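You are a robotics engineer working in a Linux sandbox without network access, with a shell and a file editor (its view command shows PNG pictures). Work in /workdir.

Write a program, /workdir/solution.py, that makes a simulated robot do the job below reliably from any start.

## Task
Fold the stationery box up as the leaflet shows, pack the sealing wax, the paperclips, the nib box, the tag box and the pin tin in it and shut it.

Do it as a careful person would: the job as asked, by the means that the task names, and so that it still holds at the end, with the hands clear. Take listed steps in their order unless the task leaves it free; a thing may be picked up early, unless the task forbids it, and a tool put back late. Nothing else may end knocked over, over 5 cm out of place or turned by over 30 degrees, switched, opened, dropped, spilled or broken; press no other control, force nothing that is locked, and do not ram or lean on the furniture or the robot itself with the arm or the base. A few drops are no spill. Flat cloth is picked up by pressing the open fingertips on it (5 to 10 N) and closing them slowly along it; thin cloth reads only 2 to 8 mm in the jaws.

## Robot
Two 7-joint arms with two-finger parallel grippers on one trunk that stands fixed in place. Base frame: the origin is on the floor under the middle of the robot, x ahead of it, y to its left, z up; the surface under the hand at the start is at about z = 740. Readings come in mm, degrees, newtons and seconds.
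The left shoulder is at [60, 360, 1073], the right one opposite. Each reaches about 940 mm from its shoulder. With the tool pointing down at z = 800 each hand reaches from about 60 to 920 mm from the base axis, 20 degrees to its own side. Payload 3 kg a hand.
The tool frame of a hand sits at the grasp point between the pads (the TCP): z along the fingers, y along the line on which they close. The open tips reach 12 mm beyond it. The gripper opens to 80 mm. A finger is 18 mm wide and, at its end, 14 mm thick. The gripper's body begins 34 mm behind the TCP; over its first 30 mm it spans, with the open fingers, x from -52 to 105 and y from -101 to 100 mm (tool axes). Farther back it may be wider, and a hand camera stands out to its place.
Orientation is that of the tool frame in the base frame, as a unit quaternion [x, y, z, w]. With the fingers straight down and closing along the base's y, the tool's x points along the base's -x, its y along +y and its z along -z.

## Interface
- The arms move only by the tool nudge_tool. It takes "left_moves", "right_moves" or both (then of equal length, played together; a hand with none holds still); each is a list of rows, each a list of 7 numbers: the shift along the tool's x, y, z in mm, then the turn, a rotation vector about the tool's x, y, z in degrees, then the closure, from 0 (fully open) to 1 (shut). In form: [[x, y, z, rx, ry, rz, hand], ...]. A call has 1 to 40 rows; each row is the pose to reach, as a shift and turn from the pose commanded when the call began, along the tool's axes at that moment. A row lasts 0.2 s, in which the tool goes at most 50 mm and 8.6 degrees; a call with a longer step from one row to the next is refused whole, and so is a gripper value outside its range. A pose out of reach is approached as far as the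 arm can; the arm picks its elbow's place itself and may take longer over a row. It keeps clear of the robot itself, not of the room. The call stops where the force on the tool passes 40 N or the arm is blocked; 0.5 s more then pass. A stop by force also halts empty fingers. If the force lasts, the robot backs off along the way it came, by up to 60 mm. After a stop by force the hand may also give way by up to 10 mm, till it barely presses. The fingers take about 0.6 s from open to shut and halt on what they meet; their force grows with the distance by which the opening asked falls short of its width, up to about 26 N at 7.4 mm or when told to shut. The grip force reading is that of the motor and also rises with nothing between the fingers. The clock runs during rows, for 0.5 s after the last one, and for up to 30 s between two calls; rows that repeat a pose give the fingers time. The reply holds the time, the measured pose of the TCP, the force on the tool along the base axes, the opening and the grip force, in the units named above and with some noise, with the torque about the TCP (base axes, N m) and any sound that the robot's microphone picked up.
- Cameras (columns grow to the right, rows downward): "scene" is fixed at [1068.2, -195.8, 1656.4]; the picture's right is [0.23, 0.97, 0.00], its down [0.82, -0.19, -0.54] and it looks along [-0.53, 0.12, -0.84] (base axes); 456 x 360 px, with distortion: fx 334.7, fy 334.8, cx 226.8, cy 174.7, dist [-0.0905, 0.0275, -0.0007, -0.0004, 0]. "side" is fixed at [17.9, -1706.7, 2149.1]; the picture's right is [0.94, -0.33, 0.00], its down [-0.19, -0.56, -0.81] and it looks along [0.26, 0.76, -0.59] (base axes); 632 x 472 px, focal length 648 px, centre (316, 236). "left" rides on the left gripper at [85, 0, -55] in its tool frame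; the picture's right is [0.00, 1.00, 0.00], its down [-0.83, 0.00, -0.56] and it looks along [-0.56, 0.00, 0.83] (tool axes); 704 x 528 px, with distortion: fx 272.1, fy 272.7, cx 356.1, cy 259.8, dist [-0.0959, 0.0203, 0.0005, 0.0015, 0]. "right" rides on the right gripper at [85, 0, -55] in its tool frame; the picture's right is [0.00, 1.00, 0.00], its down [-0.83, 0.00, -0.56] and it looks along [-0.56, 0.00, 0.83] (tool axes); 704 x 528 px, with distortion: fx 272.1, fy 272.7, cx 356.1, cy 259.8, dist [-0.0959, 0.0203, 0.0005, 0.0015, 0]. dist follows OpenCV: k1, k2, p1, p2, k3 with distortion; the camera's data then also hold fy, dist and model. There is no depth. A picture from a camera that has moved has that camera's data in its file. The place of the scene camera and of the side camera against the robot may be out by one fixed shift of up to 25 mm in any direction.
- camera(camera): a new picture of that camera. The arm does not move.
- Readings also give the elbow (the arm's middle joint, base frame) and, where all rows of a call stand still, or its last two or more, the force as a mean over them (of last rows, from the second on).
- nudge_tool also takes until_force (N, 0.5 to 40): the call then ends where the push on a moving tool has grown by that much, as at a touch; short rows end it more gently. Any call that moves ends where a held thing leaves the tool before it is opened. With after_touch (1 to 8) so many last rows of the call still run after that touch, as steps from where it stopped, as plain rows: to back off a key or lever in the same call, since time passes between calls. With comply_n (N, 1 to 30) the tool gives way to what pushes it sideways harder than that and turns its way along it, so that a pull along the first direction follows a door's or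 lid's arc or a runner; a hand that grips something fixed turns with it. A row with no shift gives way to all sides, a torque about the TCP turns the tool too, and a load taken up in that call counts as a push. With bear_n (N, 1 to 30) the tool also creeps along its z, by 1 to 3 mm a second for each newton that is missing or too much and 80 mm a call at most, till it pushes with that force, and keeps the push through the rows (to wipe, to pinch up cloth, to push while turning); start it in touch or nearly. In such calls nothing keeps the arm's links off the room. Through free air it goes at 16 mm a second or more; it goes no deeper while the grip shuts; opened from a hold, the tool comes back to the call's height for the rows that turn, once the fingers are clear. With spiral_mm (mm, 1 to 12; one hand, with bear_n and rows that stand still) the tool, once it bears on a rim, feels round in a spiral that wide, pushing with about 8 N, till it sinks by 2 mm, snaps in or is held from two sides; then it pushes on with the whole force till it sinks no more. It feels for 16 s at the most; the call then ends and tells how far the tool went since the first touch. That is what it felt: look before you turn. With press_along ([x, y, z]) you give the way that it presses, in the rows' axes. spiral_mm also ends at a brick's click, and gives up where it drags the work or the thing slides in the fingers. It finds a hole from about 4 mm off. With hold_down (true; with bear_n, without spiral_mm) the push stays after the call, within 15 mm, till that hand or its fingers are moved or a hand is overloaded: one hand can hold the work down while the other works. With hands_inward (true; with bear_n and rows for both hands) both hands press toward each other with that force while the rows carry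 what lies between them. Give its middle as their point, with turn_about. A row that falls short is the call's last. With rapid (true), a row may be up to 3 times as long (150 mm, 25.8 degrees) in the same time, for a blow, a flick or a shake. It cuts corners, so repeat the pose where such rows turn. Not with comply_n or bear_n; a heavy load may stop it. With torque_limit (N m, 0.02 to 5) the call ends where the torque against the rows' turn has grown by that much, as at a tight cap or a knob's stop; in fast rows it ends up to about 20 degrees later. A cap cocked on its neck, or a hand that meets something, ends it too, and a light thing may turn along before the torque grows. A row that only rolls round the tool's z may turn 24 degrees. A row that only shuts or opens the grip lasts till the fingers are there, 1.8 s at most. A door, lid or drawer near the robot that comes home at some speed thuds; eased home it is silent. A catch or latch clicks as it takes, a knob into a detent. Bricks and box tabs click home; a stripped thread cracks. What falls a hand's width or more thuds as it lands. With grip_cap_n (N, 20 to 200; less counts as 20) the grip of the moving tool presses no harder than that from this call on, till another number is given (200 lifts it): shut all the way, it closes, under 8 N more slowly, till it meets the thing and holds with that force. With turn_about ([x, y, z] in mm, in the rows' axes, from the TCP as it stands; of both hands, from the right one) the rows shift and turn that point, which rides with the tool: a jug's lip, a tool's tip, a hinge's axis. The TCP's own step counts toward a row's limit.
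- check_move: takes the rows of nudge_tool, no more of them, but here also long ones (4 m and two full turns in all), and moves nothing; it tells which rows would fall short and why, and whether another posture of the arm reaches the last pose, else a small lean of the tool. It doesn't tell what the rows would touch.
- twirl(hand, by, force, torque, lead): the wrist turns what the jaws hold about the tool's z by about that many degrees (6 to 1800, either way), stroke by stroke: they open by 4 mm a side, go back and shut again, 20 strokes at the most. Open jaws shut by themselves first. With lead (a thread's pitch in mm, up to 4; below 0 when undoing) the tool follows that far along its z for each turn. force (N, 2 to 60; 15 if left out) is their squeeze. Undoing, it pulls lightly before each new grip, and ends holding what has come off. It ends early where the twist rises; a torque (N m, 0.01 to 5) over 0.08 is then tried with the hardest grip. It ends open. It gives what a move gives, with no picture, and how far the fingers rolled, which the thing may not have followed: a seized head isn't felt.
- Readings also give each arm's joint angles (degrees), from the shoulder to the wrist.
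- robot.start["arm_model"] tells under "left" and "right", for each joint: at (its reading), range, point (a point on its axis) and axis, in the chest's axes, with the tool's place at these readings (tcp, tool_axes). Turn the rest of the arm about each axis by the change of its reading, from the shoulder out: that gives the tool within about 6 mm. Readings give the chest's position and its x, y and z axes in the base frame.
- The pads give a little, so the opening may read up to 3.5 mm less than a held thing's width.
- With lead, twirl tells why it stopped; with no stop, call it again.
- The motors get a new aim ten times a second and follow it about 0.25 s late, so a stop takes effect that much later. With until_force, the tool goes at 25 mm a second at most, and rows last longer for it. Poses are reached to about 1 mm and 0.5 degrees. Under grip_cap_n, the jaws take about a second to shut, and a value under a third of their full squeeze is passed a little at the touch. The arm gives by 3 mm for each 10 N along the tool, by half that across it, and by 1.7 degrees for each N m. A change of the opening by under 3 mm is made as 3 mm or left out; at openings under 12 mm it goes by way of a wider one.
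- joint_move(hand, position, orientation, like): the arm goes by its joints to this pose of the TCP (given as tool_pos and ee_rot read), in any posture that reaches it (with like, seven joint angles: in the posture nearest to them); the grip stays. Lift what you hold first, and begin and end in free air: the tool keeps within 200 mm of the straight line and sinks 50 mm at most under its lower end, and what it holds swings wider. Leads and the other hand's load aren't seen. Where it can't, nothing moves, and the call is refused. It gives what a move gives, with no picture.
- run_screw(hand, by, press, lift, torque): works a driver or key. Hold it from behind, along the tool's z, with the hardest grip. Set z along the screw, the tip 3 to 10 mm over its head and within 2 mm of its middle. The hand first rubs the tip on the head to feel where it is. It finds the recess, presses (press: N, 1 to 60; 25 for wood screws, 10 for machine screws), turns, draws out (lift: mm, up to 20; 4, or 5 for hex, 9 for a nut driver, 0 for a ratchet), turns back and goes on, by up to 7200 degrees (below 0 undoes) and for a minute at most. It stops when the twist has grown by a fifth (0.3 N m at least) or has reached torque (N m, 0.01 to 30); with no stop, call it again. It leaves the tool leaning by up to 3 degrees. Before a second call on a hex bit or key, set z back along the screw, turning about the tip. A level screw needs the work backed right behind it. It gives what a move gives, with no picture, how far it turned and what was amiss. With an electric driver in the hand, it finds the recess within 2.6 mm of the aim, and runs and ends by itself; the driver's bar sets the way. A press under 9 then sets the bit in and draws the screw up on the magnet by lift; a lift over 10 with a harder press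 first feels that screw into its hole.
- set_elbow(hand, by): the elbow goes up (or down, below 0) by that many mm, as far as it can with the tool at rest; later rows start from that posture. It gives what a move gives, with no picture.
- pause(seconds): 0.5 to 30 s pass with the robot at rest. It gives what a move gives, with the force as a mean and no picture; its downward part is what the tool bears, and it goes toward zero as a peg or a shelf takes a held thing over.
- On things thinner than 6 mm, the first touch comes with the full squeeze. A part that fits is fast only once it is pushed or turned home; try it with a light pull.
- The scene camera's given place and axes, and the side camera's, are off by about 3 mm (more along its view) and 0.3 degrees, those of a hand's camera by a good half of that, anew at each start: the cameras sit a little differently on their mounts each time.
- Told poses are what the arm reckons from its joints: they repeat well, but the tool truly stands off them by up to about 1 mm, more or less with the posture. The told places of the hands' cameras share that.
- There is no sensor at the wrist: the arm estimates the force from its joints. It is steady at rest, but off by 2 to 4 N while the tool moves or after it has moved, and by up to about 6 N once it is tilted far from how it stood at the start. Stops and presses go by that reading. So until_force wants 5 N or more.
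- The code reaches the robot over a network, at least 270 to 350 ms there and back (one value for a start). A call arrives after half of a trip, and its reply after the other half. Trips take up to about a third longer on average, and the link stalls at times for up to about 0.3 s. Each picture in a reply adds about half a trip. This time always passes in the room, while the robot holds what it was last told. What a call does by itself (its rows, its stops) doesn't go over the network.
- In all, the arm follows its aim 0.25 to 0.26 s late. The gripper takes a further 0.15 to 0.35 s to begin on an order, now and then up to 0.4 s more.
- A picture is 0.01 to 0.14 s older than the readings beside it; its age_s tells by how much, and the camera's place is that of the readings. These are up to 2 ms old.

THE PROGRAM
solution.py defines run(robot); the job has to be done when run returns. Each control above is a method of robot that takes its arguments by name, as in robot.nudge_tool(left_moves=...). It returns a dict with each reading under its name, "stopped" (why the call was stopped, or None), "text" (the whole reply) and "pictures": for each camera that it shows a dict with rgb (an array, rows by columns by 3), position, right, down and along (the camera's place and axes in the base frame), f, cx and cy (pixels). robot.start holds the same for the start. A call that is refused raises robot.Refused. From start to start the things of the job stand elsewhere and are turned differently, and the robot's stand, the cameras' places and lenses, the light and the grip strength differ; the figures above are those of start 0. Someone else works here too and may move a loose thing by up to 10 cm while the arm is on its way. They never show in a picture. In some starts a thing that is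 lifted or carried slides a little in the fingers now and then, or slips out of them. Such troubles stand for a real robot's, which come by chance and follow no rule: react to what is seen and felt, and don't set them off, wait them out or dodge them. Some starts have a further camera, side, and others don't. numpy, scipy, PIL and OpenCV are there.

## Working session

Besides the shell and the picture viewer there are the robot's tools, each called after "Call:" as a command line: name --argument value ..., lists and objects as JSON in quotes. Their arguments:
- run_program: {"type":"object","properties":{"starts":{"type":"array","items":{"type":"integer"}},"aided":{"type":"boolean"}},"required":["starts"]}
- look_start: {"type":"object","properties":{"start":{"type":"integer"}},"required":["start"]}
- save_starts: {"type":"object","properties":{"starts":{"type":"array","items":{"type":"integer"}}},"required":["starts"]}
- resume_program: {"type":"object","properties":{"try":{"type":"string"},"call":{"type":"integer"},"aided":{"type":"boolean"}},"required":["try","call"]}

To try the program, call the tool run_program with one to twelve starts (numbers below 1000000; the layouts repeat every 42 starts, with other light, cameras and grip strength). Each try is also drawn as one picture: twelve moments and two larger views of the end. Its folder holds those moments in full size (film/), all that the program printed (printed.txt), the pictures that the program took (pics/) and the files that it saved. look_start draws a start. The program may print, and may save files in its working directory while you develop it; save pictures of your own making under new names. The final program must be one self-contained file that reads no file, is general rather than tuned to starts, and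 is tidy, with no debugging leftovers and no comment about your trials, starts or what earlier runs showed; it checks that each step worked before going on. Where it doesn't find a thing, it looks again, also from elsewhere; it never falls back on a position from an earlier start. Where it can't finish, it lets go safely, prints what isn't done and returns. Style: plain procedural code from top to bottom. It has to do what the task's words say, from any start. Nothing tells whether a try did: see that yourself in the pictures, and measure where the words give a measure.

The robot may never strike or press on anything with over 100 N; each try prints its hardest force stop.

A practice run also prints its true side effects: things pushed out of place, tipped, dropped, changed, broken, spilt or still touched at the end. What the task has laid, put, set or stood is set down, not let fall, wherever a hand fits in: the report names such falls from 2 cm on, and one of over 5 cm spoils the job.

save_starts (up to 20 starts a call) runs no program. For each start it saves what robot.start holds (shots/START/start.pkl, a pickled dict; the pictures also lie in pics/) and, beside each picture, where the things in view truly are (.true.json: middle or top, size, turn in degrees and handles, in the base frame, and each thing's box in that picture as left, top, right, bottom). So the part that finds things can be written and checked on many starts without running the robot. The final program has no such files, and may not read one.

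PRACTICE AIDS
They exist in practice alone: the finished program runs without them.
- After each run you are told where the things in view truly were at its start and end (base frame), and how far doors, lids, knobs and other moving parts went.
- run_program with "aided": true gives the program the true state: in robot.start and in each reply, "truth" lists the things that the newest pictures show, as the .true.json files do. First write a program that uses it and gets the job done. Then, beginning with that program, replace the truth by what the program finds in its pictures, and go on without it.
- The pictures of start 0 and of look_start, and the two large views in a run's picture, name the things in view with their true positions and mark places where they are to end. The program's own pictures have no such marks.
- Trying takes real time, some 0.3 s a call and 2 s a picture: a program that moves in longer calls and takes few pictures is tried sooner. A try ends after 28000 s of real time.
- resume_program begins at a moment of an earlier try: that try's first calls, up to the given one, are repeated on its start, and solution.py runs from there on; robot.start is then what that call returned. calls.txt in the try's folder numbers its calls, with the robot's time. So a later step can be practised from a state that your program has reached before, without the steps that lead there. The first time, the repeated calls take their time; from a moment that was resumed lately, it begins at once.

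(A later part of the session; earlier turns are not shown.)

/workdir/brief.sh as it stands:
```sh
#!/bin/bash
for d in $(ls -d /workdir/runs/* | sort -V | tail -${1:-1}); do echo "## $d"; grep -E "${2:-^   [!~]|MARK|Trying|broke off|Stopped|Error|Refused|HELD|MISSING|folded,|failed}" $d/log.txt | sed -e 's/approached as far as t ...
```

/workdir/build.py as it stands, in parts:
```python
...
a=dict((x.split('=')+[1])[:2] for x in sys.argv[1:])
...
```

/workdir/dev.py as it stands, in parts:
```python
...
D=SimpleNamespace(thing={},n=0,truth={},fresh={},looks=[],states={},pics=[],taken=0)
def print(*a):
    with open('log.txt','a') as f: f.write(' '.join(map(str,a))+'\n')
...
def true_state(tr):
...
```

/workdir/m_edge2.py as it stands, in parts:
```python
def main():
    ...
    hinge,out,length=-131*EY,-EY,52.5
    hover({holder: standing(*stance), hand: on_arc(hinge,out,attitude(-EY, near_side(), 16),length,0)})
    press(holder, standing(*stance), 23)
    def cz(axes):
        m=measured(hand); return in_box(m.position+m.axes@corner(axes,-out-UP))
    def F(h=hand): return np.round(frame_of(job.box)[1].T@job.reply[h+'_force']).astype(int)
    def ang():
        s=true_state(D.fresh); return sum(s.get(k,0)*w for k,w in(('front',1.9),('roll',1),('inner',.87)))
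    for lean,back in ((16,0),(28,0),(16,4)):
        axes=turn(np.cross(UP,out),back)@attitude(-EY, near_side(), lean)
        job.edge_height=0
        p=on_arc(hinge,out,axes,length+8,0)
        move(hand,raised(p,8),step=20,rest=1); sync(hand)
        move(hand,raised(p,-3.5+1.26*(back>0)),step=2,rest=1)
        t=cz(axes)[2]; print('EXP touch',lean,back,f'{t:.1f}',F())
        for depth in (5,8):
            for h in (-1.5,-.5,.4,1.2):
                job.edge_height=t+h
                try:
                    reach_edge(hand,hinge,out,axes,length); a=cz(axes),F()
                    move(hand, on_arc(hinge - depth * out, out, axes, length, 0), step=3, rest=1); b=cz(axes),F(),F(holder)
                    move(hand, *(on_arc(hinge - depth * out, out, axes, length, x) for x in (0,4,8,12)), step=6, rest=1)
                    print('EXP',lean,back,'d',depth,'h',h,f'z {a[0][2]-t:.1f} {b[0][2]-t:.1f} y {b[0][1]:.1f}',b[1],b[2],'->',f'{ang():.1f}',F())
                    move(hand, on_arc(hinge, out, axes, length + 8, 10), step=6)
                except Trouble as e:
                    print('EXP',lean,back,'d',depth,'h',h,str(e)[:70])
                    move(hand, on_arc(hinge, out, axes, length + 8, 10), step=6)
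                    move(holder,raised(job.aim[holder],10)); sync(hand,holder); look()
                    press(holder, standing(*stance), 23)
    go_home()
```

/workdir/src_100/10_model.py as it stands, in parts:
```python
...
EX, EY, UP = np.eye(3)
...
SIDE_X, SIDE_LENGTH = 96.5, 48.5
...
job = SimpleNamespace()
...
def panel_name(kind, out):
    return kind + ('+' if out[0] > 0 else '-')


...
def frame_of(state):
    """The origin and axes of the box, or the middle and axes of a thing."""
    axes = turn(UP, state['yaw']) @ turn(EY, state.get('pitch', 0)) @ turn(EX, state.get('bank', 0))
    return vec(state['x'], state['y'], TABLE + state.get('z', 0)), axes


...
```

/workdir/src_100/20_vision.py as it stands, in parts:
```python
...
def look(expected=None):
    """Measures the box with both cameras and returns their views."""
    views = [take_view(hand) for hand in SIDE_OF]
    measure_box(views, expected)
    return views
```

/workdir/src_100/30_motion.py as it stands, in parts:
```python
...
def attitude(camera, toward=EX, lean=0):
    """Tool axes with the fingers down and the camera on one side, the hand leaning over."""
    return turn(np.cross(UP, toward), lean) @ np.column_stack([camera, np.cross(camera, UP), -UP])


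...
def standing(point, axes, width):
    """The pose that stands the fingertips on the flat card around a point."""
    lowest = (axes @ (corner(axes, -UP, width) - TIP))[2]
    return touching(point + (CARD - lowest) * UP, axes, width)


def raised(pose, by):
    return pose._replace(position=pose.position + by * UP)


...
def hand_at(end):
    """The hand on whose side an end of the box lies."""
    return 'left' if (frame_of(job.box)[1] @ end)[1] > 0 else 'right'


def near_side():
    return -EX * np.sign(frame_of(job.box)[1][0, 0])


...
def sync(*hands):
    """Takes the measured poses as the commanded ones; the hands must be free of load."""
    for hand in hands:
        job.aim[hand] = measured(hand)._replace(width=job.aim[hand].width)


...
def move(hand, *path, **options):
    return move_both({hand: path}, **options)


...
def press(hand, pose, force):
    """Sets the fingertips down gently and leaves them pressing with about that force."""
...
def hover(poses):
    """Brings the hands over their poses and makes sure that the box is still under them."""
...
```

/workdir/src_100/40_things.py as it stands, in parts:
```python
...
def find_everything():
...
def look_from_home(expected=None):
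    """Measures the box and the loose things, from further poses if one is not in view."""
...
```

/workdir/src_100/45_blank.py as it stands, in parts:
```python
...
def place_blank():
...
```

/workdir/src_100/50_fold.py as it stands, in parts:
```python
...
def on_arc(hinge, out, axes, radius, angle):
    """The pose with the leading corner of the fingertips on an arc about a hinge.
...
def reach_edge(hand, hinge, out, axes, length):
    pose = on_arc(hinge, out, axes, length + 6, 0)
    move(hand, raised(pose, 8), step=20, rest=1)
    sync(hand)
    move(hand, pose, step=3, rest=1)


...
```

```bash
cd /workdir; for s in 229 169 126 148; do echo "# $s"; grep ^EXP runs/102_start$s/log.txt | sed -e 's/^EXP //' -e 's/  */ /g' -e 's/\[ /[/g' | awk '{if($1=="touch")print; else {print $1,$2,"d"$4,"h"$6,"z",$9,"y",$11,"F",$13,$14,"H",$17,"->",$19,$21}}' | tr -d '[]' | paste - - ; done
```

```text
# 229
touch 16 0 -0.4 1 -2 8	16 0 d5 h-1.5 z 0.2 y -183.5 F -12 6 H 24 -> 9.7 -9
16 0 d5 h-0.5 z 0.2 y -183.6 F -14 6 H 24 -> 13.5 -13	16 0 d5 h0.4 z 0.3 y -182.9 F -12 1 H 24 -> 14.3 -9
16 0 d5 h1.2 z 0.9 y -182.7 F -9 0 H 24 -> 15.0 -10	16 0 d8 h-1.5 z 0.1 y -182.9 F -17 8 H 24 -> 11.3 -14
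16 0 d8 h-0.5 z 0.2 y -182.2 F -16 6 H 24 -> 14.4 -16	16 0 d8 h0.4 z 0.4 y -181.6 F -14 1 H 24 -> 14.5 -12
16 0 d8 h1.2 z 0.1 y -181.6 F -15 1 H 24 -> 14.9 -13	touch 28 0 -0.3 -1 -2 7
28 0 d5 h-1.5 z -0.3 y -182.4 F -8 5 H 23 -> 11.9 -6	28 0 d5 h-0.5 z -0.2 y -182.5 F -10 0 H 23 -> 12.6 -8
28 0 d5 h0.4 z 0.1 y -182.6 F -8 1 H 23 -> 13.7 -6	28 0 d5 h1.2 z 0.7 y -182.5 F -9 0 H 23 -> 14.1 -7
28 0 d8 h-1.5 z -0.2 y -182.7 F -15 6 H 23 -> 11.6 -11	28 0 d8 h-0.5 z -0.3 y -182.1 F -14 5 H 23 -> 13.1 -13
28 0 d8 h0.4 z -0.2 y -181.7 F -14 0 H 23 -> 14.3 -12	28 0 d8 h1.2 z 0.2 y -181.8 F -13 2 H 23 -> 13.9 -11
touch 16 4 1.2 1 -2 8	16 4 d5 h-1.5 z -0.6 y -182.0 F -11 4 H 23 -> 11.2 -10
16 4 d5 h-0.5 z -0.3 y -182.0 F -10 2 H 23 -> 13.6 -11	16 4 d5 h0.4 z 0.3 y -182.1 F -7 0 H 23 -> 13.2 -8
16 4 d5 h1.2 z 1.2 y -181.8 F -8 1 H 23 -> 13.6 -7	16 4 d8 h-1.5 z -0.7 y -181.7 F -16 5 H 23 -> 12.1 -13
16 4 d8 h-0.5 z -0.3 y -181.7 F -13 2 H 23 -> 14.3 -13	16 4 d8 h0.4 z -0.3 y -181.6 F -11 1 H 23 -> 15.0 -11
16 4 d8 h1.2 z 0.7 y -180.9 F -12 -1 H 23 -> 14.1 -11	
# 169
touch 16 0 -0.7 6 0 6	16 0 d5 h-1.5 z 0.2 y -183.1 F -10 5 H 21 -> 9.7 -8
16 0 d5 h-0.5 z 0.3 y -183.3 F -10 4 H 21 -> 13.5 -11	16 0 d5 h0.4 z 0.5 y -183.3 F -11 0 H 21 -> 16.2 -9
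16 0 d5 h1.2 z 0.8 y -182.7 F -8 0 H 21 -> 15.6 -9	16 0 d8 h-1.5 z 0.2 y -182.8 F -16 5 H 20 -> 12.1 -13
16 0 d8 h-0.5 z 0.1 y -182.0 F -13 2 H 20 -> 13.7 -13	16 0 d8 h0.4 z 0.1 y -182.0 F -11 1 H 20 -> 14.6 -9
16 0 d8 h1.2 z 1.1 y -182.1 F -9 -2 H 20 -> 14.3 -9	touch 28 0 -0.6 2 -1 7
28 0 d5 h-1.5 z 0.1 y -182.3 F -8 3 H 20 -> 12.7 -6	28 0 d5 h-0.5 z 0.1 y -182.3 F -8 3 H 20 -> 12.5 -10
28 0 d5 h0.4 z 0.3 y -182.4 F -9 -1 H 20 -> 14.8 -8	28 0 d5 h1.2 z 1.2 y -182.3 F -6 0 H 20 -> 13.2 -4
28 0 d8 h-1.5 z 0.2 y -182.5 F -14 6 H 20 -> 11.8 -10	28 0 d8 h-0.5 z 0.2 y -182.0 F -12 3 H 20 -> 14.0 -11
28 0 d8 h0.4 z 0.0 y -181.9 F -11 1 H 20 -> 13.3 -10	28 0 d8 h1.2 z 0.8 y -181.8 F -12 -2 H 20 -> 14.1 -9
touch 16 4 0.6 5 -3 8	16 4 d5 h-1.5 z -0.1 y -182.0 F -9 4 H 20 -> 12.5 -8
16 4 d5 h-0.5 z -0.1 y -182.1 F -8 0 H 20 -> 14.2 -6	16 4 d5 h0.4 z 0.4 y -182.4 F -7 0 H 20 -> 14.5 -6
16 4 d5 h1.2 z 1.1 y -182.0 F -7 0 H 20 -> 14.7 -5	16 4 d8 h-1.5 z -0.6 y -182.0 F -13 6 H 19 -> 12.5 -13
16 4 d8 h-0.5 z 0.0 y -181.7 F -13 -1 H 20 -> 14.7 -12	16 4 d8 h0.4 z 0.3 y -181.5 F -13 -1 H 20 -> 14.5 -11
16 4 d8 h1.2 z 0.8 y -181.2 F -12 0 H 20 -> 14.7 -10	
# 126
touch 16 0 0.4 -3 -1 10	16 0 d5 h-1.5 z -0.2 y -181.9 F -7 3 H 20 -> 9.8 -8
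16 0 d5 h-0.5 z -0.0 y -181.8 F -7 1 H 20 -> 14.7 -5	16 0 d5 h0.4 z 0.2 y -182.0 F -6 0 H 20 -> 13.3 -8
16 0 d5 h1.2 z 0.9 y -181.6 F -7 2 H 20 -> 14.4 -6	16 0 d8 h-1.5 z 0.0 y -181.7 F -14 7 H 20 -> 12.2 -12
16 0 d8 h-0.5 z -0.1 y -181.0 F -12 4 H 20 -> 14.1 -10	16 0 d8 h0.4 z 0.2 y -180.9 F -10 1 H 20 -> 14.5 -10
16 0 d8 h1.2 z 0.8 y -180.7 F -10 1 H 20 -> 14.7 -10	touch 28 0 0.2 -4 0 13
28 0 d5 h-1.5 z -0.1 y -181.0 F -6 6 H 19 -> 12.5 -6	28 0 d5 h-0.5 z 0.1 y -181.1 F -9 5 H 20 -> 13.0 -7
28 0 d5 h0.4 z 0.2 y -181.1 F -7 1 H 19 -> 12.9 -6	28 0 d5 h1.2 z 1.2 y -181.0 F -8 1 H 20 -> 14.8 -6
28 0 d8 h-1.5 z 0.2 y -181.1 F -12 6 H 19 -> 11.8 -10	28 0 d8 h-0.5 z -0.0 y -180.9 F -10 6 H 20 -> 13.6 -11
28 0 d8 h0.4 z -0.0 y -180.6 F -9 2 H 20 -> 14.0 -10	28 0 d8 h1.2 z 1.0 y -180.2 F -10 0 H 20 -> 15.0 -8
touch 16 4 1.6 -3 1 10	16 4 d5 h-1.5 z -0.0 y -180.8 F -7 4 H 20 -> 12.1 -5
16 4 d5 h-0.5 z -0.2 y -181.0 F -6 4 H 20 -> 13.4 -5	16 4 d5 h0.4 z 0.6 y -181.0 F -3 2 H 20 -> 13.1 -5
16 4 d5 h1.2 z 1.2 y -180.8 F -5 2 H 19 -> 14.5 -4	16 4 d8 h-1.5 z -0.3 y -180.8 F -13 4 H 20 -> 12.7 -11
16 4 d8 h-0.5 z 0.0 y -180.1 F -14 4 H 19 -> 13.7 -12	16 4 d8 h0.4 z -0.3 y -180.0 F -12 1 H 19 -> 13.8 -11
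16 4 d8 h1.2 z 1.2 y -179.5 F -9 0 H 19 -> 14.2 -7	
# 148
touch 16 0 -0.8 -4 -2 9	16 0 d5 h-1.5 z -0.3 y -181.9 F -8 7 H 22 -> 9.5 -6
16 0 d5 h-0.5 z -0.1 y -182.1 F -8 4 H 21 -> 13.3 -8	16 0 d5 h0.4 z -0.1 y -181.9 F -7 0 H 21 -> 13.1 -8
16 0 d5 h1.2 z 0.9 y -182.0 F -7 0 H 21 -> 12.2 -6	16 0 d8 h-1.5 z -0.0 y -181.8 F -15 6 H 21 -> 11.5 -12
16 0 d8 h-0.5 z -0.2 y -181.1 F -12 7 H 21 -> 13.5 -10	16 0 d8 h0.4 z 0.0 y -180.7 F -10 1 H 21 -> 14.4 -7
16 0 d8 h1.2 z 0.7 y -180.6 F -9 1 H 21 -> 13.8 -8	touch 28 0 -0.7 -1 0 8
28 0 d5 h-1.5 z -0.3 y -180.7 F -6 5 H 20 -> 12.3 -5	28 0 d5 h-0.5 z -0.1 y -180.9 F -6 3 H 20 -> 13.6 -4
28 0 d5 h0.4 z 0.2 y -181.1 F -5 1 H 20 -> 13.7 -5	28 0 d5 h1.2 z 1.1 y -180.9 F -6 2 H 20 -> 14.1 -3
28 0 d8 h-1.5 z -0.3 y -181.0 F -13 5 H 20 -> 12.5 -8	28 0 d8 h-0.5 z -0.2 y -180.9 F -13 5 H 21 -> 12.9 -8
28 0 d8 h0.4 z -0.2 y -180.3 F -9 2 H 21 -> 13.2 -8	28 0 d8 h1.2 z 0.6 y -180.2 F -9 1 H 21 -> 13.3 -8
touch 16 4 0.3 0 1 6	16 4 d5 h-1.5 z -0.0 y -179.9 F -4 6 H 20 -> 9.9 -3
16 4 d5 h-0.5 z 0.0 y -180.0 F -6 2 H 20 -> 11.6 -5	16 4 d5 h0.4 z 0.3 y -179.9 F -2 0 H 20 -> 13.4 -3
16 4 d5 h1.2 z 0.8 y -180.4 F -4 0 H 21 -> 13.6 -2	16 4 d8 h-1.5 z -0.3 y -180.0 F -10 7 H 20 -> 11.8 -10
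16 4 d8 h-0.5 z -0.1 y -179.6 F -9 2 H 21 -> 11.9 -8	16 4 d8 h0.4 z 0.2 y -179.7 F -7 1 H 21 -> 13.2 -9
16 4 d8 h1.2 z 1.0 y -179.3 F -7 0 H 21 -> 13.8 -7	
```

```bash
cd /workdir; python3 - <<'E'
s=open('m_edge2.py').read()
s=s.replace("for lean,back in ((16,0),(28,0),(16,4)):","for lean,back in ((16,0),(25,0),(16,2),(16,-4)):")
s=s.replace("+1.26*(back>0)","")
s=s.replace("for depth in (5,8):","for depth in (8,5):")
s=s.replace("for h in (-1.5,-.5,.4,1.2):","for h in (.4,1.2,-1.5,-.5):")
s=s.replace("a=cz(axes),F()\n","a=cz(axes),F(); a0=ang()\n")
s=s.replace("""print('EXP',lean,back,'d',depth,'h',h,f'z {a[0][2]-t:.1f} {b[0][2]-t:.1f} y {b[0][1]:.1f}',b[1],b[2],'->',f'{ang():.1f}',F())
                    move(hand, on_arc(hinge, out, axes, length + 8, 10), step=6)
""","""print('EXP',lean,back,f'd{depth} h{h} a{a0:.1f} z{b[0][2]-t:.1f} F{-b[1][1]},{b[1][2]} -> {ang():.1f}')
                    job.edge_height=t
                    move(hand, on_arc(hinge, out, axes, length + 8, 10), on_arc(hinge, out, axes, length + 4, 14), on_arc(hinge, out, axes, length - 8, 14), step=8)
                    move(hand, on_arc(hinge, out, axes, length - 8, 1), step=3,rest=1)
                    move(hand, on_arc(hinge, out, axes, length - 8, 12), step=8)
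""")
open('m_edge2.py','w').write(s)
E
./build.py main=m_edge2.py
```

```text
(no output)
```

Call:
run_program --starts '[229,169,126,148]' --aided true

```text
start 229: the program ran to its end; ended at 647 s after 345 calls; force stops 0; side effects: none; picture: runs/103_start229/film.png
truly, at the start (base frame, mm): stationery box middle [538.0, 103.0, 741.0], turned -148.0 degrees; sealing wax middle [459.0, -236.0, 749.0], turned 155.0 degrees; stationery box inside top [539.0, 102.0, 743.0], turned -148.0 degrees; paperclips middle [653.0, -477.0, 750.0], turned -116.0 degrees; nib box middle [564.0, 382.0, 749.0], turned -99.0 degrees; tag box middle [438.0, 386.0, 749.0], turned -154.0 degrees; pin tin middle [454.0, -364.0, 750.0], turned 80.0 degrees; stationery box right lid wing middle [556.0, -133.0, 741.0], turned to 0.0 degrees (shut 90.0, open 0.0); stationery box wall top middle [468.0, 216.0, 741.0], turned to -0.0 degrees (shut 90.0, open 0.0); stationery box inner wall middle [453.0, 239.0, 741.0], turned to 0.0 degrees (shut 90.0, open 0.0); stationery box front wall middle [482.0, 193.0, 741.0], turned to -0.0 degrees (shut 90.0, open 0.0); stationery box left front ear middle [583.0, 259.0, 741.0], turned to -0.0 degrees (shut 90.0, open 0.0); stationery box lid flap middle [699.0, -152.0, 741.0], turned to 0.0 degrees (shut 90.0, open 0.0); stationery box lid middle [648.0, -71.0, 741.0], turned to 0.0 degrees (shut 90.0, open 0.0); stationery box left side middle [641.0, 168.0, 741.0], turned to 0.0 degrees (shut 90.0, open 0.0); stationery box right back ear middle [493.0, -50.0, 741.0], turned to 0.0 degrees (shut 90.0, open 0.0)
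truly, at the end (base frame, mm): stationery box middle [568.0, 69.0, 742.0], turned -179.0 degrees; sealing wax middle [557.0, -360.0, 749.0], turned 155.0 degrees; stationery box inside top [568.0, 68.0, 743.0], turned -179.0 degrees; paperclips middle [653.0, -477.0, 750.0], turned -116.0 degrees; nib box middle [565.0, 425.0, 749.0], turned -99.0 degrees; tag box middle [438.0, 386.0, 749.0], turned -154.0 degrees; pin tin middle [454.0, -364.0, 750.0], turned 80.0 degrees; stationery box inner wall middle [565.0, 230.0, 742.0], turned to 0.0 degrees (shut 90.0, open 0.0); stationery box lid flap middle [574.0, -233.0, 742.0], turned to 0.0 degrees (shut 90.0, open 0.0); stationery box wall top middle [566.0, 203.0, 742.0], turned to -0.0 degrees (shut 90.0, open 0.0); stationery box front wall middle [566.0, 175.0, 742.0], turned to 0.0 degrees (shut 90.0, open 0.0); stationery box lid middle [572.0, -137.0, 741.0], turned to 0.0 degrees (shut 90.0, open 0.0); stationery box right front ear middle [446.0, 175.0, 742.0], turned to 0.0 degrees (shut 90.0, open 0.0); stationery box right lid wing middle [462.0, -142.0, 742.0], turned to 0.0 degrees (shut 90.0, open 0.0); stationery box left front ear middle [687.0, 179.0, 742.0], turned to 0.0 degrees (shut 90.0, open 0.0); stationery box left lid wing middle [683.0, -138.0, 742.0], turned to 0.0 degrees (shut 90.0, open 0.0)
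truly, parts that move: stationery box right lid wing turns from 90 (shut) to 0 (open) degrees: 0 at the start, 0 to 0 on the way, 0 at the end; stationery box wall top turns from 90 (shut) to 0 (open) degrees: -0 at the start, -0 to 4.4 on the way, -0 at the end; stationery box inner wall turns from 90 (shut) to 0 (open) degrees: 0 at the start, 0 to 4.2 on the way, 0 at the end; stationery box front wall turns from 90 (shut) to 0 (open) degrees: -0 at the start, -0 to 3.6 on the way, 0 at the end; stationery box left front ear turns from 90 (shut) to 0 (open) degrees: -0 at the start, -0 to -0 on the way, 0 at the end; stationery box lid flap turns from 90 (shut) to 0 (open) degrees: 0 at the start, 0 to 0 on the way, 0 at the end; stationery box lid turns from 90 (shut) to 0 (open) degrees: 0 at the start, 0 to 0 on the way, 0 at the end; stationery box left side turns from 90 (shut) to 0 (open) degrees: 0 at the start, 0 to 0 on the way, 0 at the end

start 169: the program ran to its end; ended at 674 s after 369 calls; force stops 0; side effects: none; picture: runs/103_start169/film.png
truly, at the start (base frame, mm): stationery box middle [680.0, 249.0, 741.0], turned 123.0 degrees; sealing wax middle [653.0, -181.0, 749.0], turned -36.0 degrees; stationery box inside top [679.0, 248.0, 743.0], turned 123.0 degrees; paperclips middle [540.0, -266.0, 750.0], turned 150.0 degrees; nib box middle [599.0, 535.0, 749.0], turned -177.0 degrees; tag box middle [812.0, 535.0, 749.0], turned -45.0 degrees; pin tin middle [738.0, -335.0, 750.0], turned 60.0 degrees; stationery box left lid wing middle [565.0, 42.0, 741.0], turned to 0.0 degrees (shut 90.0, open 0.0); stationery box left back ear middle [658.0, 91.0, 741.0], turned to 0.0 degrees (shut 90.0, open 0.0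); stationery box right side middle [614.0, 350.0, 741.0], turned to 0.0 degrees (shut 90.0, open 0.0); stationery box right back ear middle [526.0, 293.0, 741.0], turned to 0.0 degrees (shut 90.0, open 0.0); stationery box back wall middle [592.0, 191.0, 741.0], turned to -0.0 degrees (shut 90.0, open 0.0); stationery box lid flap middle [427.0, 84.0, 741.0], turned to -0.0 degrees (shut 90.0, open 0.0); stationery box lid middle [507.0, 137.0, 741.0], turned to -0.0 degrees (shut 90.0, open 0.0); stationery box right front ear middle [705.0, 409.0, 741.0], turned to -0.0 degrees (shut 90.0, open 0.0); stationery box right lid wing middle [445.0, 227.0, 741.0], turned to 0.0 degrees (shut 90.0, open 0.0)
truly, at the end (base frame, mm): stationery box middle [602.0, 69.0, 742.0], turned 179.0 degrees; sealing wax middle [641.0, -380.0, 749.0], turned -36.0 degrees; stationery box inside top [602.0, 67.0, 743.0], turned 179.0 degrees; paperclips middle [511.0, -353.0, 750.0], turned 149.0 degrees; nib box middle [599.0, 535.0, 749.0], turned -177.0 degrees; tag box middle [812.0, 535.0, 749.0], turned -45.0 degrees; pin tin middle [738.0, -335.0, 750.0], turned 60.0 degrees; stationery box lid flap middle [597.0, -233.0, 742.0], turned to 0.0 degrees (shut 90.0, open 0.0); stationery box inner wall middle [605.0, 229.0, 742.0], turned to -0.0 degrees (shut 90.0, open 0.0); stationery box wall top middle [605.0, 202.0, 742.0], turned to -0.0 degrees (shut 90.0, open 0.0); stationery box right front ear middle [484.0, 178.0, 742.0], turned to 0.0 degrees (shut 90.0, open 0.0); stationery box front wall middle [604.0, 175.0, 742.0], turned to 0.0 degrees (shut 90.0, open 0.0); stationery box right lid wing middle [488.0, -138.0, 742.0], turned to 0.1 degrees (shut 90.0,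 open 0.0); stationery box lid middle [599.0, -137.0, 742.0], turned to -0.0 degrees (shut 90.0, open 0.0); stationery box right side middle [482.0, 71.0, 742.0], turned to 0.0 degrees (shut 90.0, open 0.0); stationery box left lid wing middle [709.0, -142.0, 742.0], turned to 0.0 degrees (shut 90.0, open 0.0)
truly, parts that move: stationery box left lid wing turns from 90 (shut) to 0 (open) degrees: 0 at the start, 0 to 0 on the way, 0 at the end; stationery box left back ear turns from 90 (shut) to 0 (open) degrees: 0 at the start, 0 to 0 on the way, 0 at the end; stationery box right side turns from 90 (shut) to 0 (open) degrees: 0 at the start, 0 to 0 on the way, 0 at the end; stationery box right back ear turns from 90 (shut) to 0 (open) degrees: 0 at the start, 0 to 0 on the way, 0 at the end; stationery box back wall turns from 90 (shut) to 0 (open) degrees: -0 at the start, -0 to -0 on the way, 0 at the end; stationery box lid flap turns from 90 (shut) to 0 (open) degrees: -0 at the start, -0 to -0 on the way, 0 at the end; stationery box lid turns from 90 (shut) to 0 (open) degrees: -0 at the start, -0 to -0 on the way, -0 at the end; stationery box right front ear turns from 90 (shut) to 0 (open) degrees: -0 at the start, -0 to -0 on the way, 0 at the end

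start 126: the program ran to its end; ended at 603 s after 343 calls; force stops 0; side effects: none; picture: runs/103_start126/film.png
truly, at the start (base frame, mm): stationery box middle [556.0, -35.0, 741.0], turned -8.0 degrees; sealing wax middle [571.0, -381.0, 749.0], turned -118.0 degrees; stationery box inside top [556.0, -33.0, 743.0], turned -8.0 degrees; paperclips middle [728.0, -227.0, 750.0], turned -100.0 degrees; nib box middle [554.0, 385.0, 749.0], turned 87.0 degrees; tag box middle [782.0, 302.0, 749.0], turned -51.0 degrees; pin tin middle [695.0, -416.0, 750.0], turned -120.0 degrees; stationery box left lid wing middle [477.0, 188.0, 741.0], turned to 0.0 degrees (shut 90.0, open 0.0); stationery box inner wall middle [532.0, -193.0, 741.0], turned to 0.0 degrees (shut 90.0, open 0.0); stationery box wall top middle [536.0, -166.0, 741.0], turned to -0.0 degrees (shut 90.0, open 0.0); stationery box lid middle [586.0, 169.0, 741.0], turned to 0.0 degrees (shut 90.0, open 0.0); stationery box lid flap middle [599.0, 264.0, 741.0], turned to 0.0 degrees (shut 90.0, open 0.0); stationery box front wall middle [540.0, -139.0, 741.0], turned to -0.0 degrees (shut 90.0, open 0.0); stationery box left back ear middle [452.0, 87.0, 741.0], turned to 0.0 degrees (shut 90.0, open 0.0); stationery box left front ear middle [421.0, -124.0, 741.0], turned to -0.0 degrees (shut 90.0, open 0.0); stationery box back wall middle [571.0, 70.0, 741.0], turned to -0.0 degrees (shut 90.0, open 0.0)
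truly, at the end (base frame, mm): stationery box middle [554.0, -70.0, 742.0], turned 3.0 degrees; sealing wax middle [570.0, -445.0, 749.0], turned -119.0 degrees; stationery box inside top [554.0, -69.0, 743.0], turned 3.0 degrees; paperclips middle [745.0, -259.0, 750.0], turned -101.0 degrees; nib box middle [554.0, 385.0, 749.0], turned 87.0 degrees; tag box middle [782.0, 302.0, 749.0], turned -51.0 degrees; pin tin middle [695.0, -416.0, 750.0], turned -120.0 degrees; stationery box lid flap middle [540.0, 232.0, 742.0], turned to 0.0 degrees (shut 90.0, open 0.0); stationery box inner wall middle [562.0, -230.0, 742.0], turned to 0.0 degrees (shut 90.0, open 0.0); stationery box wall top middle [561.0, -203.0, 742.0], turned to -0.0 degrees (shut 90.0, open 0.0); stationery box front wall middle [559.0, -176.0, 742.0], turned to 0.0 degrees (shut 90.0, open 0.0); stationery box lid middle [544.0, 136.0, 741.0], turned to 0.0 degrees (shut 90.0, open 0.0); stationery box left front ear middle [439.0, -184.0, 742.0], turned to 0.0 degrees (shut 90.0, open 0.0); stationery box right lid wing middle [654.0, 144.0, 742.0], turned to 0.0 degrees (shut 90.0, open 0.0); stationery box left lid wing middle [434.0, 133.0, 742.0], turned to 0.0 degrees (shut 90.0, open 0.0); stationery box right front ear middle [680.0, -172.0, 742.0], turned to 0.0 degrees (shut 90.0, open 0.0)
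truly, parts that move: stationery box left lid wing turns from 90 (shut) to 0 (open) degrees: 0 at the start, 0 to 0 on the way, 0 at the end; stationery box inner wall turns from 90 (shut) to 0 (open) degrees: 0 at the start, 0 to 4 on the way, 0 at the end; stationery box wall top turns from 90 (shut) to 0 (open) degrees: -0 at the start, -0.1 to 4.3 on the way, -0 at the end; stationery box lid turns from 90 (shut) to 0 (open) degrees: 0 at the start, 0 to 0 on the way, 0 at the end; stationery box lid flap turns from 90 (shut) to 0 (open) degrees: 0 at the start, 0 to 0 on the way, 0 at the end; stationery box front wall turns from 90 (shut) to 0 (open) degrees: -0 at the start, -0 to 4.1 on the way, 0 at the end; stationery box left back ear turns from 90 (shut) to 0 (open) degrees: 0 at the start, 0 to 0 on the way, 0 at the end; stationery box left front ear turns from 90 (shut) to 0 (open) degrees: -0 at the start, -0 to -0 on the way, 0 at the end

start 148: the program ran to its end; ended at 649 s after 355 calls; force stops 0; side effects: none; picture: runs/103_start148/film.png
truly, at the start (base frame, mm): stationery box middle [700.0, -35.0, 741.0], turned -12.0 degrees; sealing wax middle [564.0, -255.0, 749.0], turned 148.0 degrees; stationery box inside top [700.0, -33.0, 743.0], turned -12.0 degrees; paperclips middle [721.0, -416.0, 750.0], turned -105.0 degrees; nib box middle [564.0, 213.0, 749.0], turned -131.0 degrees; tag box middle [637.0, 330.0, 749.0], turned -32.0 degrees; pin tin middle [539.0, -340.0, 750.0], turned -161.0 degrees; stationery box inner wall middle [666.0, -191.0, 741.0], turned to 0.0 degrees (shut 90.0, open 0.0); stationery box left lid wing middle [636.0, 193.0, 741.0], turned to 0.0 degrees (shut 90.0, open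 0.0); stationery box left back ear middle [604.0, 93.0, 741.0], turned to 0.0 degrees (shut 90.0, open 0.0); stationery box left front ear middle [559.0, -114.0, 741.0], turned to -0.0 degrees (shut 90.0, open 0.0); stationery box wall top middle [672.0, -165.0, 741.0], turned to -0.0 degrees (shut 90.0, open 0.0); stationery box front wall middle [678.0, -138.0, 741.0], turned to -0.0 degrees (shut 90.0, open 0.0); stationery box lid middle [743.0, 167.0, 741.0], turned to 0.0 degrees (shut 90.0, open 0.0); stationery box back wall middle [722.0, 69.0, 741.0], turned to -0.0 degrees (shut 90.0, open 0.0); stationery box left side middle [582.0, -9.0, 741.0], turned to 0.0 degrees (shut 90.0, open 0.0)
truly, at the end (base frame, mm): stationery box middle [626.0, -66.0, 742.0], turned -6.0 degrees; sealing wax middle [572.0, -441.0, 749.0], turned 148.0 degrees; stationery box inside top [626.0, -65.0, 743.0], turned -6.0 degrees; paperclips middle [721.0, -416.0, 750.0], turned -105.0 degrees; nib box middle [744.0, 335.0, 749.0], turned -130.0 degrees; tag box middle [640.0, 350.0, 749.0], turned -33.0 degrees; pin tin middle [539.0, -340.0, 750.0], turned -161.0 degrees; stationery box inner wall middle [610.0, -226.0, 742.0], turned to 0.0 degrees (shut 90.0, open 0.0); stationery box left lid wing middle [536.0, 153.0, 742.0], turned to 0.0 degrees (shut 90.0, open 0.0); stationery box wall top middle [613.0, -199.0, 742.0], turned to -0.0 degrees (shut 90.0, open 0.0); stationery box left front ear middle [495.0, -162.0, 742.0], turned to 0.0 degrees (shut 90.0, open 0.0); stationery box front wall middle [615.0, -172.0, 742.0], turned to 0.0 degrees (shut 90.0, open 0.0); stationery box lid flap middle [655.0, 234.0, 742.0], turned to 0.0 degrees (shut 90.0,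 open 0.0); stationery box lid middle [646.0, 139.0, 742.0], turned to -0.0 degrees (shut 90.0, open 0.0); stationery box left side middle [505.0, -55.0, 742.0], turned to 0.0 degrees (shut 90.0, open 0.0); stationery box left back ear middle [516.0, 50.0, 742.0], turned to 0.0 degrees (shut 90.0, open 0.0)
truly, parts that move: stationery box inner wall turns from 90 (shut) to 0 (open) degrees: 0 at the start, 0 to 3.1 on the way, 0 at the end; stationery box left lid wing turns from 90 (shut) to 0 (open) degrees: 0 at the start, 0 to 0 on the way, 0 at the end; stationery box left back ear turns from 90 (shut) to 0 (open) degrees: 0 at the start, 0 to 0 on the way, 0 at the end; stationery box left front ear turns from 90 (shut) to 0 (open) degrees: -0 at the start, -0 to -0 on the way, 0 at the end; stationery box wall top turns from 90 (shut) to 0 (open) degrees: -0 at the start, -0 to 3.5 on the way, -0 at the end; stationery box front wall turns from 90 (shut) to 0 (open) degrees: -0 at the start, -0 to 4.1 on the way, 0 at the end; stationery box lid turns from 90 (shut) to 0 (open) degrees: 0 at the start, 0 to 0 on the way, -0 at the end; stationery box back wall turns from 90 (shut) to 0 (open) degrees: -0 at the start, -0 to -0 on the way, 0 at the end
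```

```bash
cd /workdir; for s in 229 169 126 148; do grep ^EXP runs/103_start$s/log.txt | sed -e 's/^EXP //' | cut -c1-44 > /tmp/e$s; done; paste /tmp/e229 <(cut -d' ' -f5- /tmp/e169) <(cut -d' ' -f5- /tmp/e126) <(cut -d' ' -f5- /tmp/e148) -d'|'
```

```text
touch 16 0 -0.1 [ 1 -1  6]|[6 1 6]|[-4 -1 11]|[-1  0  8]
16 0 d8 h0.4 a0.0 z0.2 F14,1 -> 12.1|a0.0 z1.1 F13,1 -> 11.6|a0.0 z1.5 F12,4 -> 11.6|a0.0 z0.8 F11,2 -> 11.0
16 0 d8 h1.2 a0.0 z1.0 F15,2 -> 11.1|a0.0 z0.8 F11,-1 -> 11.3|a0.0 z1.3 F13,1 -> 12.1|a0.0 z0.7 F10,1 -> 12.1
16 0 d8 h-1.5 a0.0 z0.0 F17,8 -> 9.1|a0.0 z-0.0 F13,4 -> 9.1|a0.0 z-0.4 F12,4 -> 10.1|a0.0 z0.3 F14,5 -> 9.6
16 0 d8 h-0.5 a0.0 z-0.2 F16,4 -> 11.2|a0.0 z0.0 F13,2 -> 9.7|a0.0 z-0.2 F12,5 -> 10.6|a0.0 z0.1 F12,5 -> 10.8
16 0 d5 h0.4 a0.0 z0.4 F9,1 -> 11.1|a0.0 z0.4 F6,-1 -> 11.0|a0.0 z0.3 F6,0 -> 11.5|a0.0 z0.1 F5,1 -> 11.4
16 0 d5 h1.2 a0.0 z0.7 F9,0 -> 12.2|a0.0 z0.8 F5,-2 -> 12.3|a0.0 z0.4 F7,-2 -> 12.4|a0.0 z1.2 F6,0 -> 11.1
16 0 d5 h-1.5 a0.0 z-0.1 F12,8 -> 9.2|a0.0 z-0.2 F4,6 -> 9.5|a0.0 z-0.3 F8,6 -> 9.1|a0.0 z0.1 F6,6 -> 9.3
16 0 d5 h-0.5 a0.0 z0.1 F8,3 -> 11.3|a0.0 z-0.1 F9,3 -> 10.4|a0.0 z-0.1 F8,4 -> 10.4|a0.0 z0.3 F8,4 -> 9.7
touch 25 0 -0.3 [1 0 8]|[2 1 4]|[-1  0 11]|[ 0  0 10]
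25 0 d8 h0.4 a0.0 z1.4 F15,5 -> 10.8|a0.0 z0.2 F10,0 -> 12.1|a0.0 z-0.1 F11,1 -> 11.8|a0.0 z0.5 F11,3 -> 11.1
25 0 d8 h1.2 a0.0 z0.8 F14,0 -> 12.7|a0.0 z0.7 F13,1 -> 12.0|a0.0 z1.0 F10,1 -> 12.0|a0.0 z2.2 F8,2 -> 3.7
25 0 d8 h-1.5 a0.0 z-0.1 F14,7 -> 9.2|a0.0 z-0.1 F13,6 -> 9.0|a0.0 z-0.0 F13,7 -> 9.9|a0.0 z0.0 F11,9 -> 9.3
25 0 d8 h-0.5 a0.0 z0.0 F14,5 -> 10.8|a0.0 z0.1 F12,5 -> 9.5|a0.0 z0.0 F11,5 -> 10.7|a0.0 z-0.1 F11,6 -> 10.2
25 0 d5 h0.4 a0.0 z0.6 F9,2 -> 10.7|a0.0 z0.2 F7,2 -> 10.9|a0.0 z0.4 F4,0 -> 11.5|a0.0 z0.8 F3,0 -> 11.4
25 0 d5 h1.2 a0.0 z1.2 F8,1 -> 11.1|a0.0 z1.4 F5,-2 -> 11.4|a0.0 z1.2 F5,1 -> 11.4|a0.0 z1.2 F5,2 -> 11.6
25 0 d5 h-1.5 a0.0 z0.1 F10,6 -> 9.1|a0.0 z0.1 F5,4 -> 8.5|a-0.1 z-0.1 F8,5 -> 9.7|a0.0 z-0.3 F5,6 -> 9.0
25 0 d5 h-0.5 a0.0 z-0.1 F10,5 -> 10.3|a0.0 z0.1 F5,4 -> 9.9|a0.0 z-0.2 F8,5 -> 10.6|a0.0 z-0.2 F6,4 -> 11.0
touch 16 2 0.3 [ 1 -2  9]|[ 3 -1  8]|[-3  2 12]|[-3  0 11]
16 2 d8 h0.4 a0.0 z0.3 F14,3 -> 12.0|a0.0 z0.1 F11,0 -> 12.0|a0.0 z0.8 F11,4 -> 11.2|a0.0 z0.4 F10,3 -> 11.8
16 2 d8 h1.2 a0.0 z0.8 F15,1 -> 12.2|a0.0 z1.4 F11,0 -> 3.0|a0.0 z2.8 F2,3 -> 0.0|a0.0 z0.4 F9,2 -> 11.5
16 2 d8 h-1.5 a0.0 z0.1 F16,8 -> 10.0|a0.0 z-0.2 F12,4 -> 9.5|a0.0 z0.3 F13,4 -> 9.9|a0.0 z-0.1 F10,7 -> 9.8
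16 2 d8 h-0.5 a0.0 z0.3 F14,5 -> 10.3|a0.0 z0.0 F11,3 -> 11.0|a0.0 z0.1 F12,6 -> 10.7|a0.0 z-0.0 F11,6 -> 9.7
16 2 d5 h0.4 a0.0 z-0.0 F9,0 -> 11.5|a0.0 z-0.0 F6,1 -> 11.4|a0.0 z0.6 F4,0 -> 11.5|a0.0 z-0.0 F5,0 -> 11.6
16 2 d5 h1.2 a0.0 z1.2 F9,0 -> 11.8|a0.0 z1.3 F5,0 -> 11.3|a0.0 z1.6 F5,4 -> 11.6|a0.0 z2.2 F3,3 -> 0.0
16 2 d5 h-1.5 a0.0 z-0.2 F11,6 -> 8.8|a0.0 z-0.3 F8,5 -> 9.4|a0.0 z0.2 F8,7 -> 9.7|a0.0 z-0.1 F6,6 -> 9.9
16 2 d5 h-0.5 a0.0 z0.1 F12,5 -> 10.9|a0.0 z-0.1 F8,3 -> 10.2|a0.0 z0.4 F8,4 -> 10.1|a0.0 z0.1 F6,4 -> 10.4
touch 16 -4 -0.3 [ 0 -2 12]|[6 1 6]|[-2 -1 10]|[-1 -1  7]
16 -4 d8 h0.4 a0.0 z0.4 F14,5 -> 11.4|a-0.1 z0.6 F9,0 -> 11.9|a0.0 z0.6 F11,2 -> 11.2|a0.0 z0.3 F8,1 -> 10.2
16 -4 d8 h1.2 a0.0 z1.5 F13,3 -> 10.8|a0.0 z0.7 F11,-2 -> 11.2|a0.0 z2.0 F11,3 -> 10.7|a0.0 z1.1 F8,1 -> 10.8
16 -4 d8 h-1.5 a0.0 z0.2 F16,9 -> 8.6|a0.0 z-0.5 F11,4 -> 9.3|a0.0 z-0.1 F13,6 -> 10.4|a0.0 z-0.2 F12,9 -> 8.1
16 -4 d8 h-0.5 a0.0 z0.1 F16,7 -> 11.1|a0.0 z-0.2 F12,3 -> 11.3|a-0.1 z0.1 F10,3 -> 11.0|a0.0 z0.0 F10,4 -> 10.5
16 -4 d5 h0.4 a0.0 z0.5 F9,1 -> 11.2|a0.0 z0.5 F4,3 -> 11.4|a0.0 z0.5 F5,3 -> 10.9|a0.0 z0.8 F5,3 -> 11.3
16 -4 d5 h1.2 a0.0 z1.1 F9,2 -> 11.6|a0.0 z1.7 F3,-1 -> 11.4|a0.0 z1.2 F5,2 -> 10.6|a0.0 z0.7 F6,2 -> 11.5
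16 -4 d5 h-1.5 a0.0 z-0.3 F12,8 -> 8.9|a0.0 z-0.4 F8,6 -> 9.5|a0.0 z-0.3 F8,5 -> 9.8|a0.0 z-0.5 F7,7 -> 8.6
16 -4 d5 h-0.5 a0.0 z-0.2 F12,6 -> 10.3|a0.0 z-0.2 F6,3 -> 10.3|a0.0 z-0.1 F8,4 -> 10.8|a0.0 z-0.3 F7,4 -> 9.6
```

```bash
cd /workdir; cat > m_edge3.py <<'E'

def main():
    find_everything(); place_blank()
    n=near_side()
    hand, holder = hand_at(-EY), hand_at(EY)
    job.edge_height=.2
    for tag,out,lean,stance in (('near',n,22,(-25*n+70*EY,attitude(-n),80)),('far',-n,15,(45*n+45*EY,attitude(EY,EY,20),80))):
        hinge,length,axes=SIDE_X*out-66*EY,SIDE_LENGTH,attitude(n,-EY,lean)
        def at(depth,a): return on_arc(hinge-depth*out,out,axes,length,a)
        def F(h=hand): return int(frame_of(job.box)[1]@out@job.reply[h+'_force'])
        def ang(): return true_state(D.fresh).get(panel_name('side',out),-99)
        hover({holder: standing(*stance), hand: at(-6,0)})
        press(holder, standing(*stance), 25)
        move(hand,raised(at(-6,0),30)); look()
        for depth in (10,8,6,4.5):
            for way in ('direct','A','B'):
                try:
                    reach_edge(hand,hinge,out,axes,length); a0=f0=0
                    if way!='direct':
                        move(hand,at(6.5,0),step=3,rest=1); f0=F()
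                        move(hand,*([at(6.5,5)] if way=='A' else [at(6.5,9),at(4,3.5)]),step=2,rest=1); a0=ang()
                        move(hand,at(-4,5 if way=='A' else 3.5),at(-4,0),step=2,rest=1)
                    a1=ang()
                    move(hand,at(depth,0),step=3,rest=1); f=F(); a2=ang()
                    move(hand,*(at(depth,x) for x in (0,4.5,9,13.5,17 if way=='direct' else 15)),step=6,rest=1)
                    print('EXP',tag,way,f'd{depth} F{f0} {a0:.1f} {a1:.1f} {a2:.1f} F{f} -> {ang():.1f} F{F()}')
                    move(hand,at(-10,17),at(-6,24),on_arc(hinge,out,axes,length-10,27),step=8)
                    move(hand,on_arc(hinge,out,axes,length-10,1),step=4,rest=1)
                    move(hand,on_arc(hinge,out,axes,length-10,16),step=8)
                except Trouble as e:
                    print('EXP',tag,way,depth,str(e)[:70])
                    move(hand,at(-10,20),step=6)
                    move(holder,raised(job.aim[holder],10)); sync(hand,holder); look()
                    press(holder, standing(*stance), 25)
        look_from_home()
E
./build.py main=m_edge3.py
```

```text
(no output)
```

Call:
run_program --starts '[229,126]' --aided true

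```text
start 229: the program ran to its end; ended at 703 s after 355 calls; force stops 0; side effects: none; picture: runs/104_start229/film.png
truly, at the start (base frame, mm): stationery box middle [538.0, 103.0, 741.0], turned -148.0 degrees; sealing wax middle [459.0, -236.0, 749.0], turned 155.0 degrees; stationery box inside top [539.0, 102.0, 743.0], turned -148.0 degrees; paperclips middle [653.0, -477.0, 750.0], turned -116.0 degrees; nib box middle [564.0, 382.0, 749.0], turned -99.0 degrees; tag box middle [438.0, 386.0, 749.0], turned -154.0 degrees; pin tin middle [454.0, -364.0, 750.0], turned 80.0 degrees; stationery box right lid wing middle [556.0, -133.0, 741.0], turned to 0.0 degrees (shut 90.0, open 0.0); stationery box wall top middle [468.0, 216.0, 741.0], turned to -0.0 degrees (shut 90.0, open 0.0); stationery box inner wall middle [453.0, 239.0, 741.0], turned to 0.0 degrees (shut 90.0, open 0.0); stationery box front wall middle [482.0, 193.0, 741.0], turned to -0.0 degrees (shut 90.0, open 0.0); stationery box left front ear middle [583.0, 259.0, 741.0], turned to -0.0 degrees (shut 90.0, open 0.0); stationery box lid flap middle [699.0, -152.0, 741.0], turned to 0.0 degrees (shut 90.0, open 0.0); stationery box lid middle [648.0, -71.0, 741.0], turned to 0.0 degrees (shut 90.0, open 0.0); stationery box left side middle [641.0, 168.0, 741.0], turned to 0.0 degrees (shut 90.0, open 0.0); stationery box right back ear middle [493.0, -50.0, 741.0], turned to 0.0 degrees (shut 90.0, open 0.0)
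truly, at the end (base frame, mm): stationery box middle [577.0, 76.0, 742.0], turned -178.0 degrees; sealing wax middle [555.0, -360.0, 749.0], turned 155.0 degrees; stationery box inside top [577.0, 75.0, 743.0], turned -178.0 degrees; paperclips middle [653.0, -477.0, 750.0], turned -116.0 degrees; nib box middle [565.0, 425.0, 749.0], turned -99.0 degrees; tag box middle [438.0, 386.0, 749.0], turned -154.0 degrees; pin tin middle [454.0, -364.0, 750.0], turned 80.0 degrees; stationery box inner wall middle [573.0, 236.0, 742.0], turned to -0.0 degrees (shut 90.0, open 0.0); stationery box wall top middle [573.0, 209.0, 742.0], turned to -0.0 degrees (shut 90.0, open 0.0); stationery box lid flap middle [585.0, -226.0, 742.0], turned to 0.0 degrees (shut 90.0, open 0.0); stationery box front wall middle [574.0, 182.0, 742.0], turned to 0.0 degrees (shut 90.0, open 0.0); stationery box right front ear middle [454.0, 180.0, 742.0], turned to 0.0 degrees (shut 90.0, open 0.0); stationery box lid middle [583.0, -130.0, 742.0], turned to -0.0 degrees (shut 90.0, open 0.0); stationery box right lid wing middle [472.0, -136.0, 742.0], turned to 0.0 degrees (shut 90.0, open 0.0); stationery box left front ear middle [694.0, 187.0, 743.0], turned to 0.0 degrees (shut 90.0, open 0.0); stationery box right side middle [456.0, 73.0, 742.0], turned to 0.0 degrees (shut 90.0, open 0.0)
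truly, parts that move: stationery box right lid wing turns from 90 (shut) to 0 (open) degrees: 0 at the start, 0 to 0 on the way, 0 at the end; stationery box wall top turns from 90 (shut) to 0 (open) degrees: -0 at the start, -0 to -0 on the way, -0 at the end; stationery box inner wall turns from 90 (shut) to 0 (open) degrees: 0 at the start, 0 to 0 on the way, -0 at the end; stationery box front wall turns from 90 (shut) to 0 (open) degrees: -0 at the start, -0 to -0 on the way, 0 at the end; stationery box left front ear turns from 90 (shut) to 0 (open) degrees: -0 at the start, -0 to -0 on the way, 0 at the end; stationery box lid flap turns from 90 (shut) to 0 (open) degrees: 0 at the start, 0 to 0 on the way, 0 at the end; stationery box lid turns from 90 (shut) to 0 (open) degrees: 0 at the start, 0 to 0 on the way, -0 at the end; stationery box left side turns from 90 (shut) to 0 (open) degrees: 0 at the start, 0 to 19.2 on the way, 3.7 at the end

start 126: the program ran to its end; ended at 627 s after 333 calls; force stops 0; side effects: none; picture: runs/104_start126/film.png
truly, at the start (base frame, mm): stationery box middle [556.0, -35.0, 741.0], turned -8.0 degrees; sealing wax middle [571.0, -381.0, 749.0], turned -118.0 degrees; stationery box inside top [556.0, -33.0, 743.0], turned -8.0 degrees; paperclips middle [728.0, -227.0, 750.0], turned -100.0 degrees; nib box middle [554.0, 385.0, 749.0], turned 87.0 degrees; tag box middle [782.0, 302.0, 749.0], turned -51.0 degrees; pin tin middle [695.0, -416.0, 750.0], turned -120.0 degrees; stationery box left lid wing middle [477.0, 188.0, 741.0], turned to 0.0 degrees (shut 90.0, open 0.0); stationery box inner wall middle [532.0, -193.0, 741.0], turned to 0.0 degrees (shut 90.0, open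 0.0); stationery box wall top middle [536.0, -166.0, 741.0], turned to -0.0 degrees (shut 90.0, open 0.0); stationery box lid middle [586.0, 169.0, 741.0], turned to 0.0 degrees (shut 90.0, open 0.0); stationery box lid flap middle [599.0, 264.0, 741.0], turned to 0.0 degrees (shut 90.0, open 0.0); stationery box front wall middle [540.0, -139.0, 741.0], turned to -0.0 degrees (shut 90.0, open 0.0); stationery box left back ear middle [452.0, 87.0, 741.0], turned to 0.0 degrees (shut 90.0, open 0.0); stationery box left front ear middle [421.0, -124.0, 741.0], turned to -0.0 degrees (shut 90.0, open 0.0); stationery box back wall middle [571.0, 70.0, 741.0], turned to -0.0 degrees (shut 90.0, open 0.0)
truly, at the end (base frame, mm): stationery box middle [547.0, -72.0, 742.0], turned 2.0 degrees; sealing wax middle [571.0, -445.0, 749.0], turned -118.0 degrees; stationery box inside top [547.0, -70.0, 743.0], turned 2.0 degrees; paperclips middle [746.0, -261.0, 750.0], turned -101.0 degrees; nib box middle [554.0, 385.0, 749.0], turned 87.0 degrees; tag box middle [782.0, 302.0, 749.0], turned -51.0 degrees; pin tin middle [695.0, -416.0, 750.0], turned -120.0 degrees; stationery box lid flap middle [536.0, 230.0, 742.0], turned to 0.0 degrees (shut 90.0, open 0.0); stationery box inner wall middle [553.0, -232.0, 742.0], turned to -0.0 degrees (shut 90.0, open 0.0); stationery box wall top middle [552.0, -205.0, 742.0], turned to -0.0 degrees (shut 90.0, open 0.0); stationery box front wall middle [551.0, -178.0, 742.0], turned to 0.0 degrees (shut 90.0, open 0.0); stationery box lid middle [540.0, 134.0, 742.0], turned to -0.0 degrees (shut 90.0, open 0.0); stationery box left front ear middle [431.0, -184.0, 742.0], turned to 0.0 degrees (shut 90.0, open 0.0);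 stationery box right front ear middle [672.0, -175.0, 743.0], turned to 0.1 degrees (shut 90.0, open 0.0); stationery box right lid wing middle [650.0, 141.0, 742.0], turned to 0.0 degrees (shut 90.0, open 0.0); stationery box left lid wing middle [429.0, 133.0, 742.0], turned to 0.0 degrees (shut 90.0, open 0.0)
truly, parts that move: stationery box left lid wing turns from 90 (shut) to 0 (open) degrees: 0 at the start, 0 to 0 on the way, 0 at the end; stationery box inner wall turns from 90 (shut) to 0 (open) degrees: 0 at the start, 0 to 0 on the way, -0 at the end; stationery box wall top turns from 90 (shut) to 0 (open) degrees: -0 at the start, -0 to -0 on the way, -0 at the end; stationery box lid turns from 90 (shut) to 0 (open) degrees: 0 at the start, 0 to 0 on the way, -0 at the end; stationery box lid flap turns from 90 (shut) to 0 (open) degrees: 0 at the start, 0 to 0 on the way, 0 at the end; stationery box front wall turns from 90 (shut) to 0 (open) degrees: -0 at the start, -0 to -0 on the way, 0 at the end; stationery box left back ear turns from 90 (shut) to 0 (open) degrees: 0 at the start, 0 to 0 on the way, 0 at the end; stationery box left front ear turns from 90 (shut) to 0 (open) degrees: -0 at the start, -0 to -0 on the way, 0 at the end
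```

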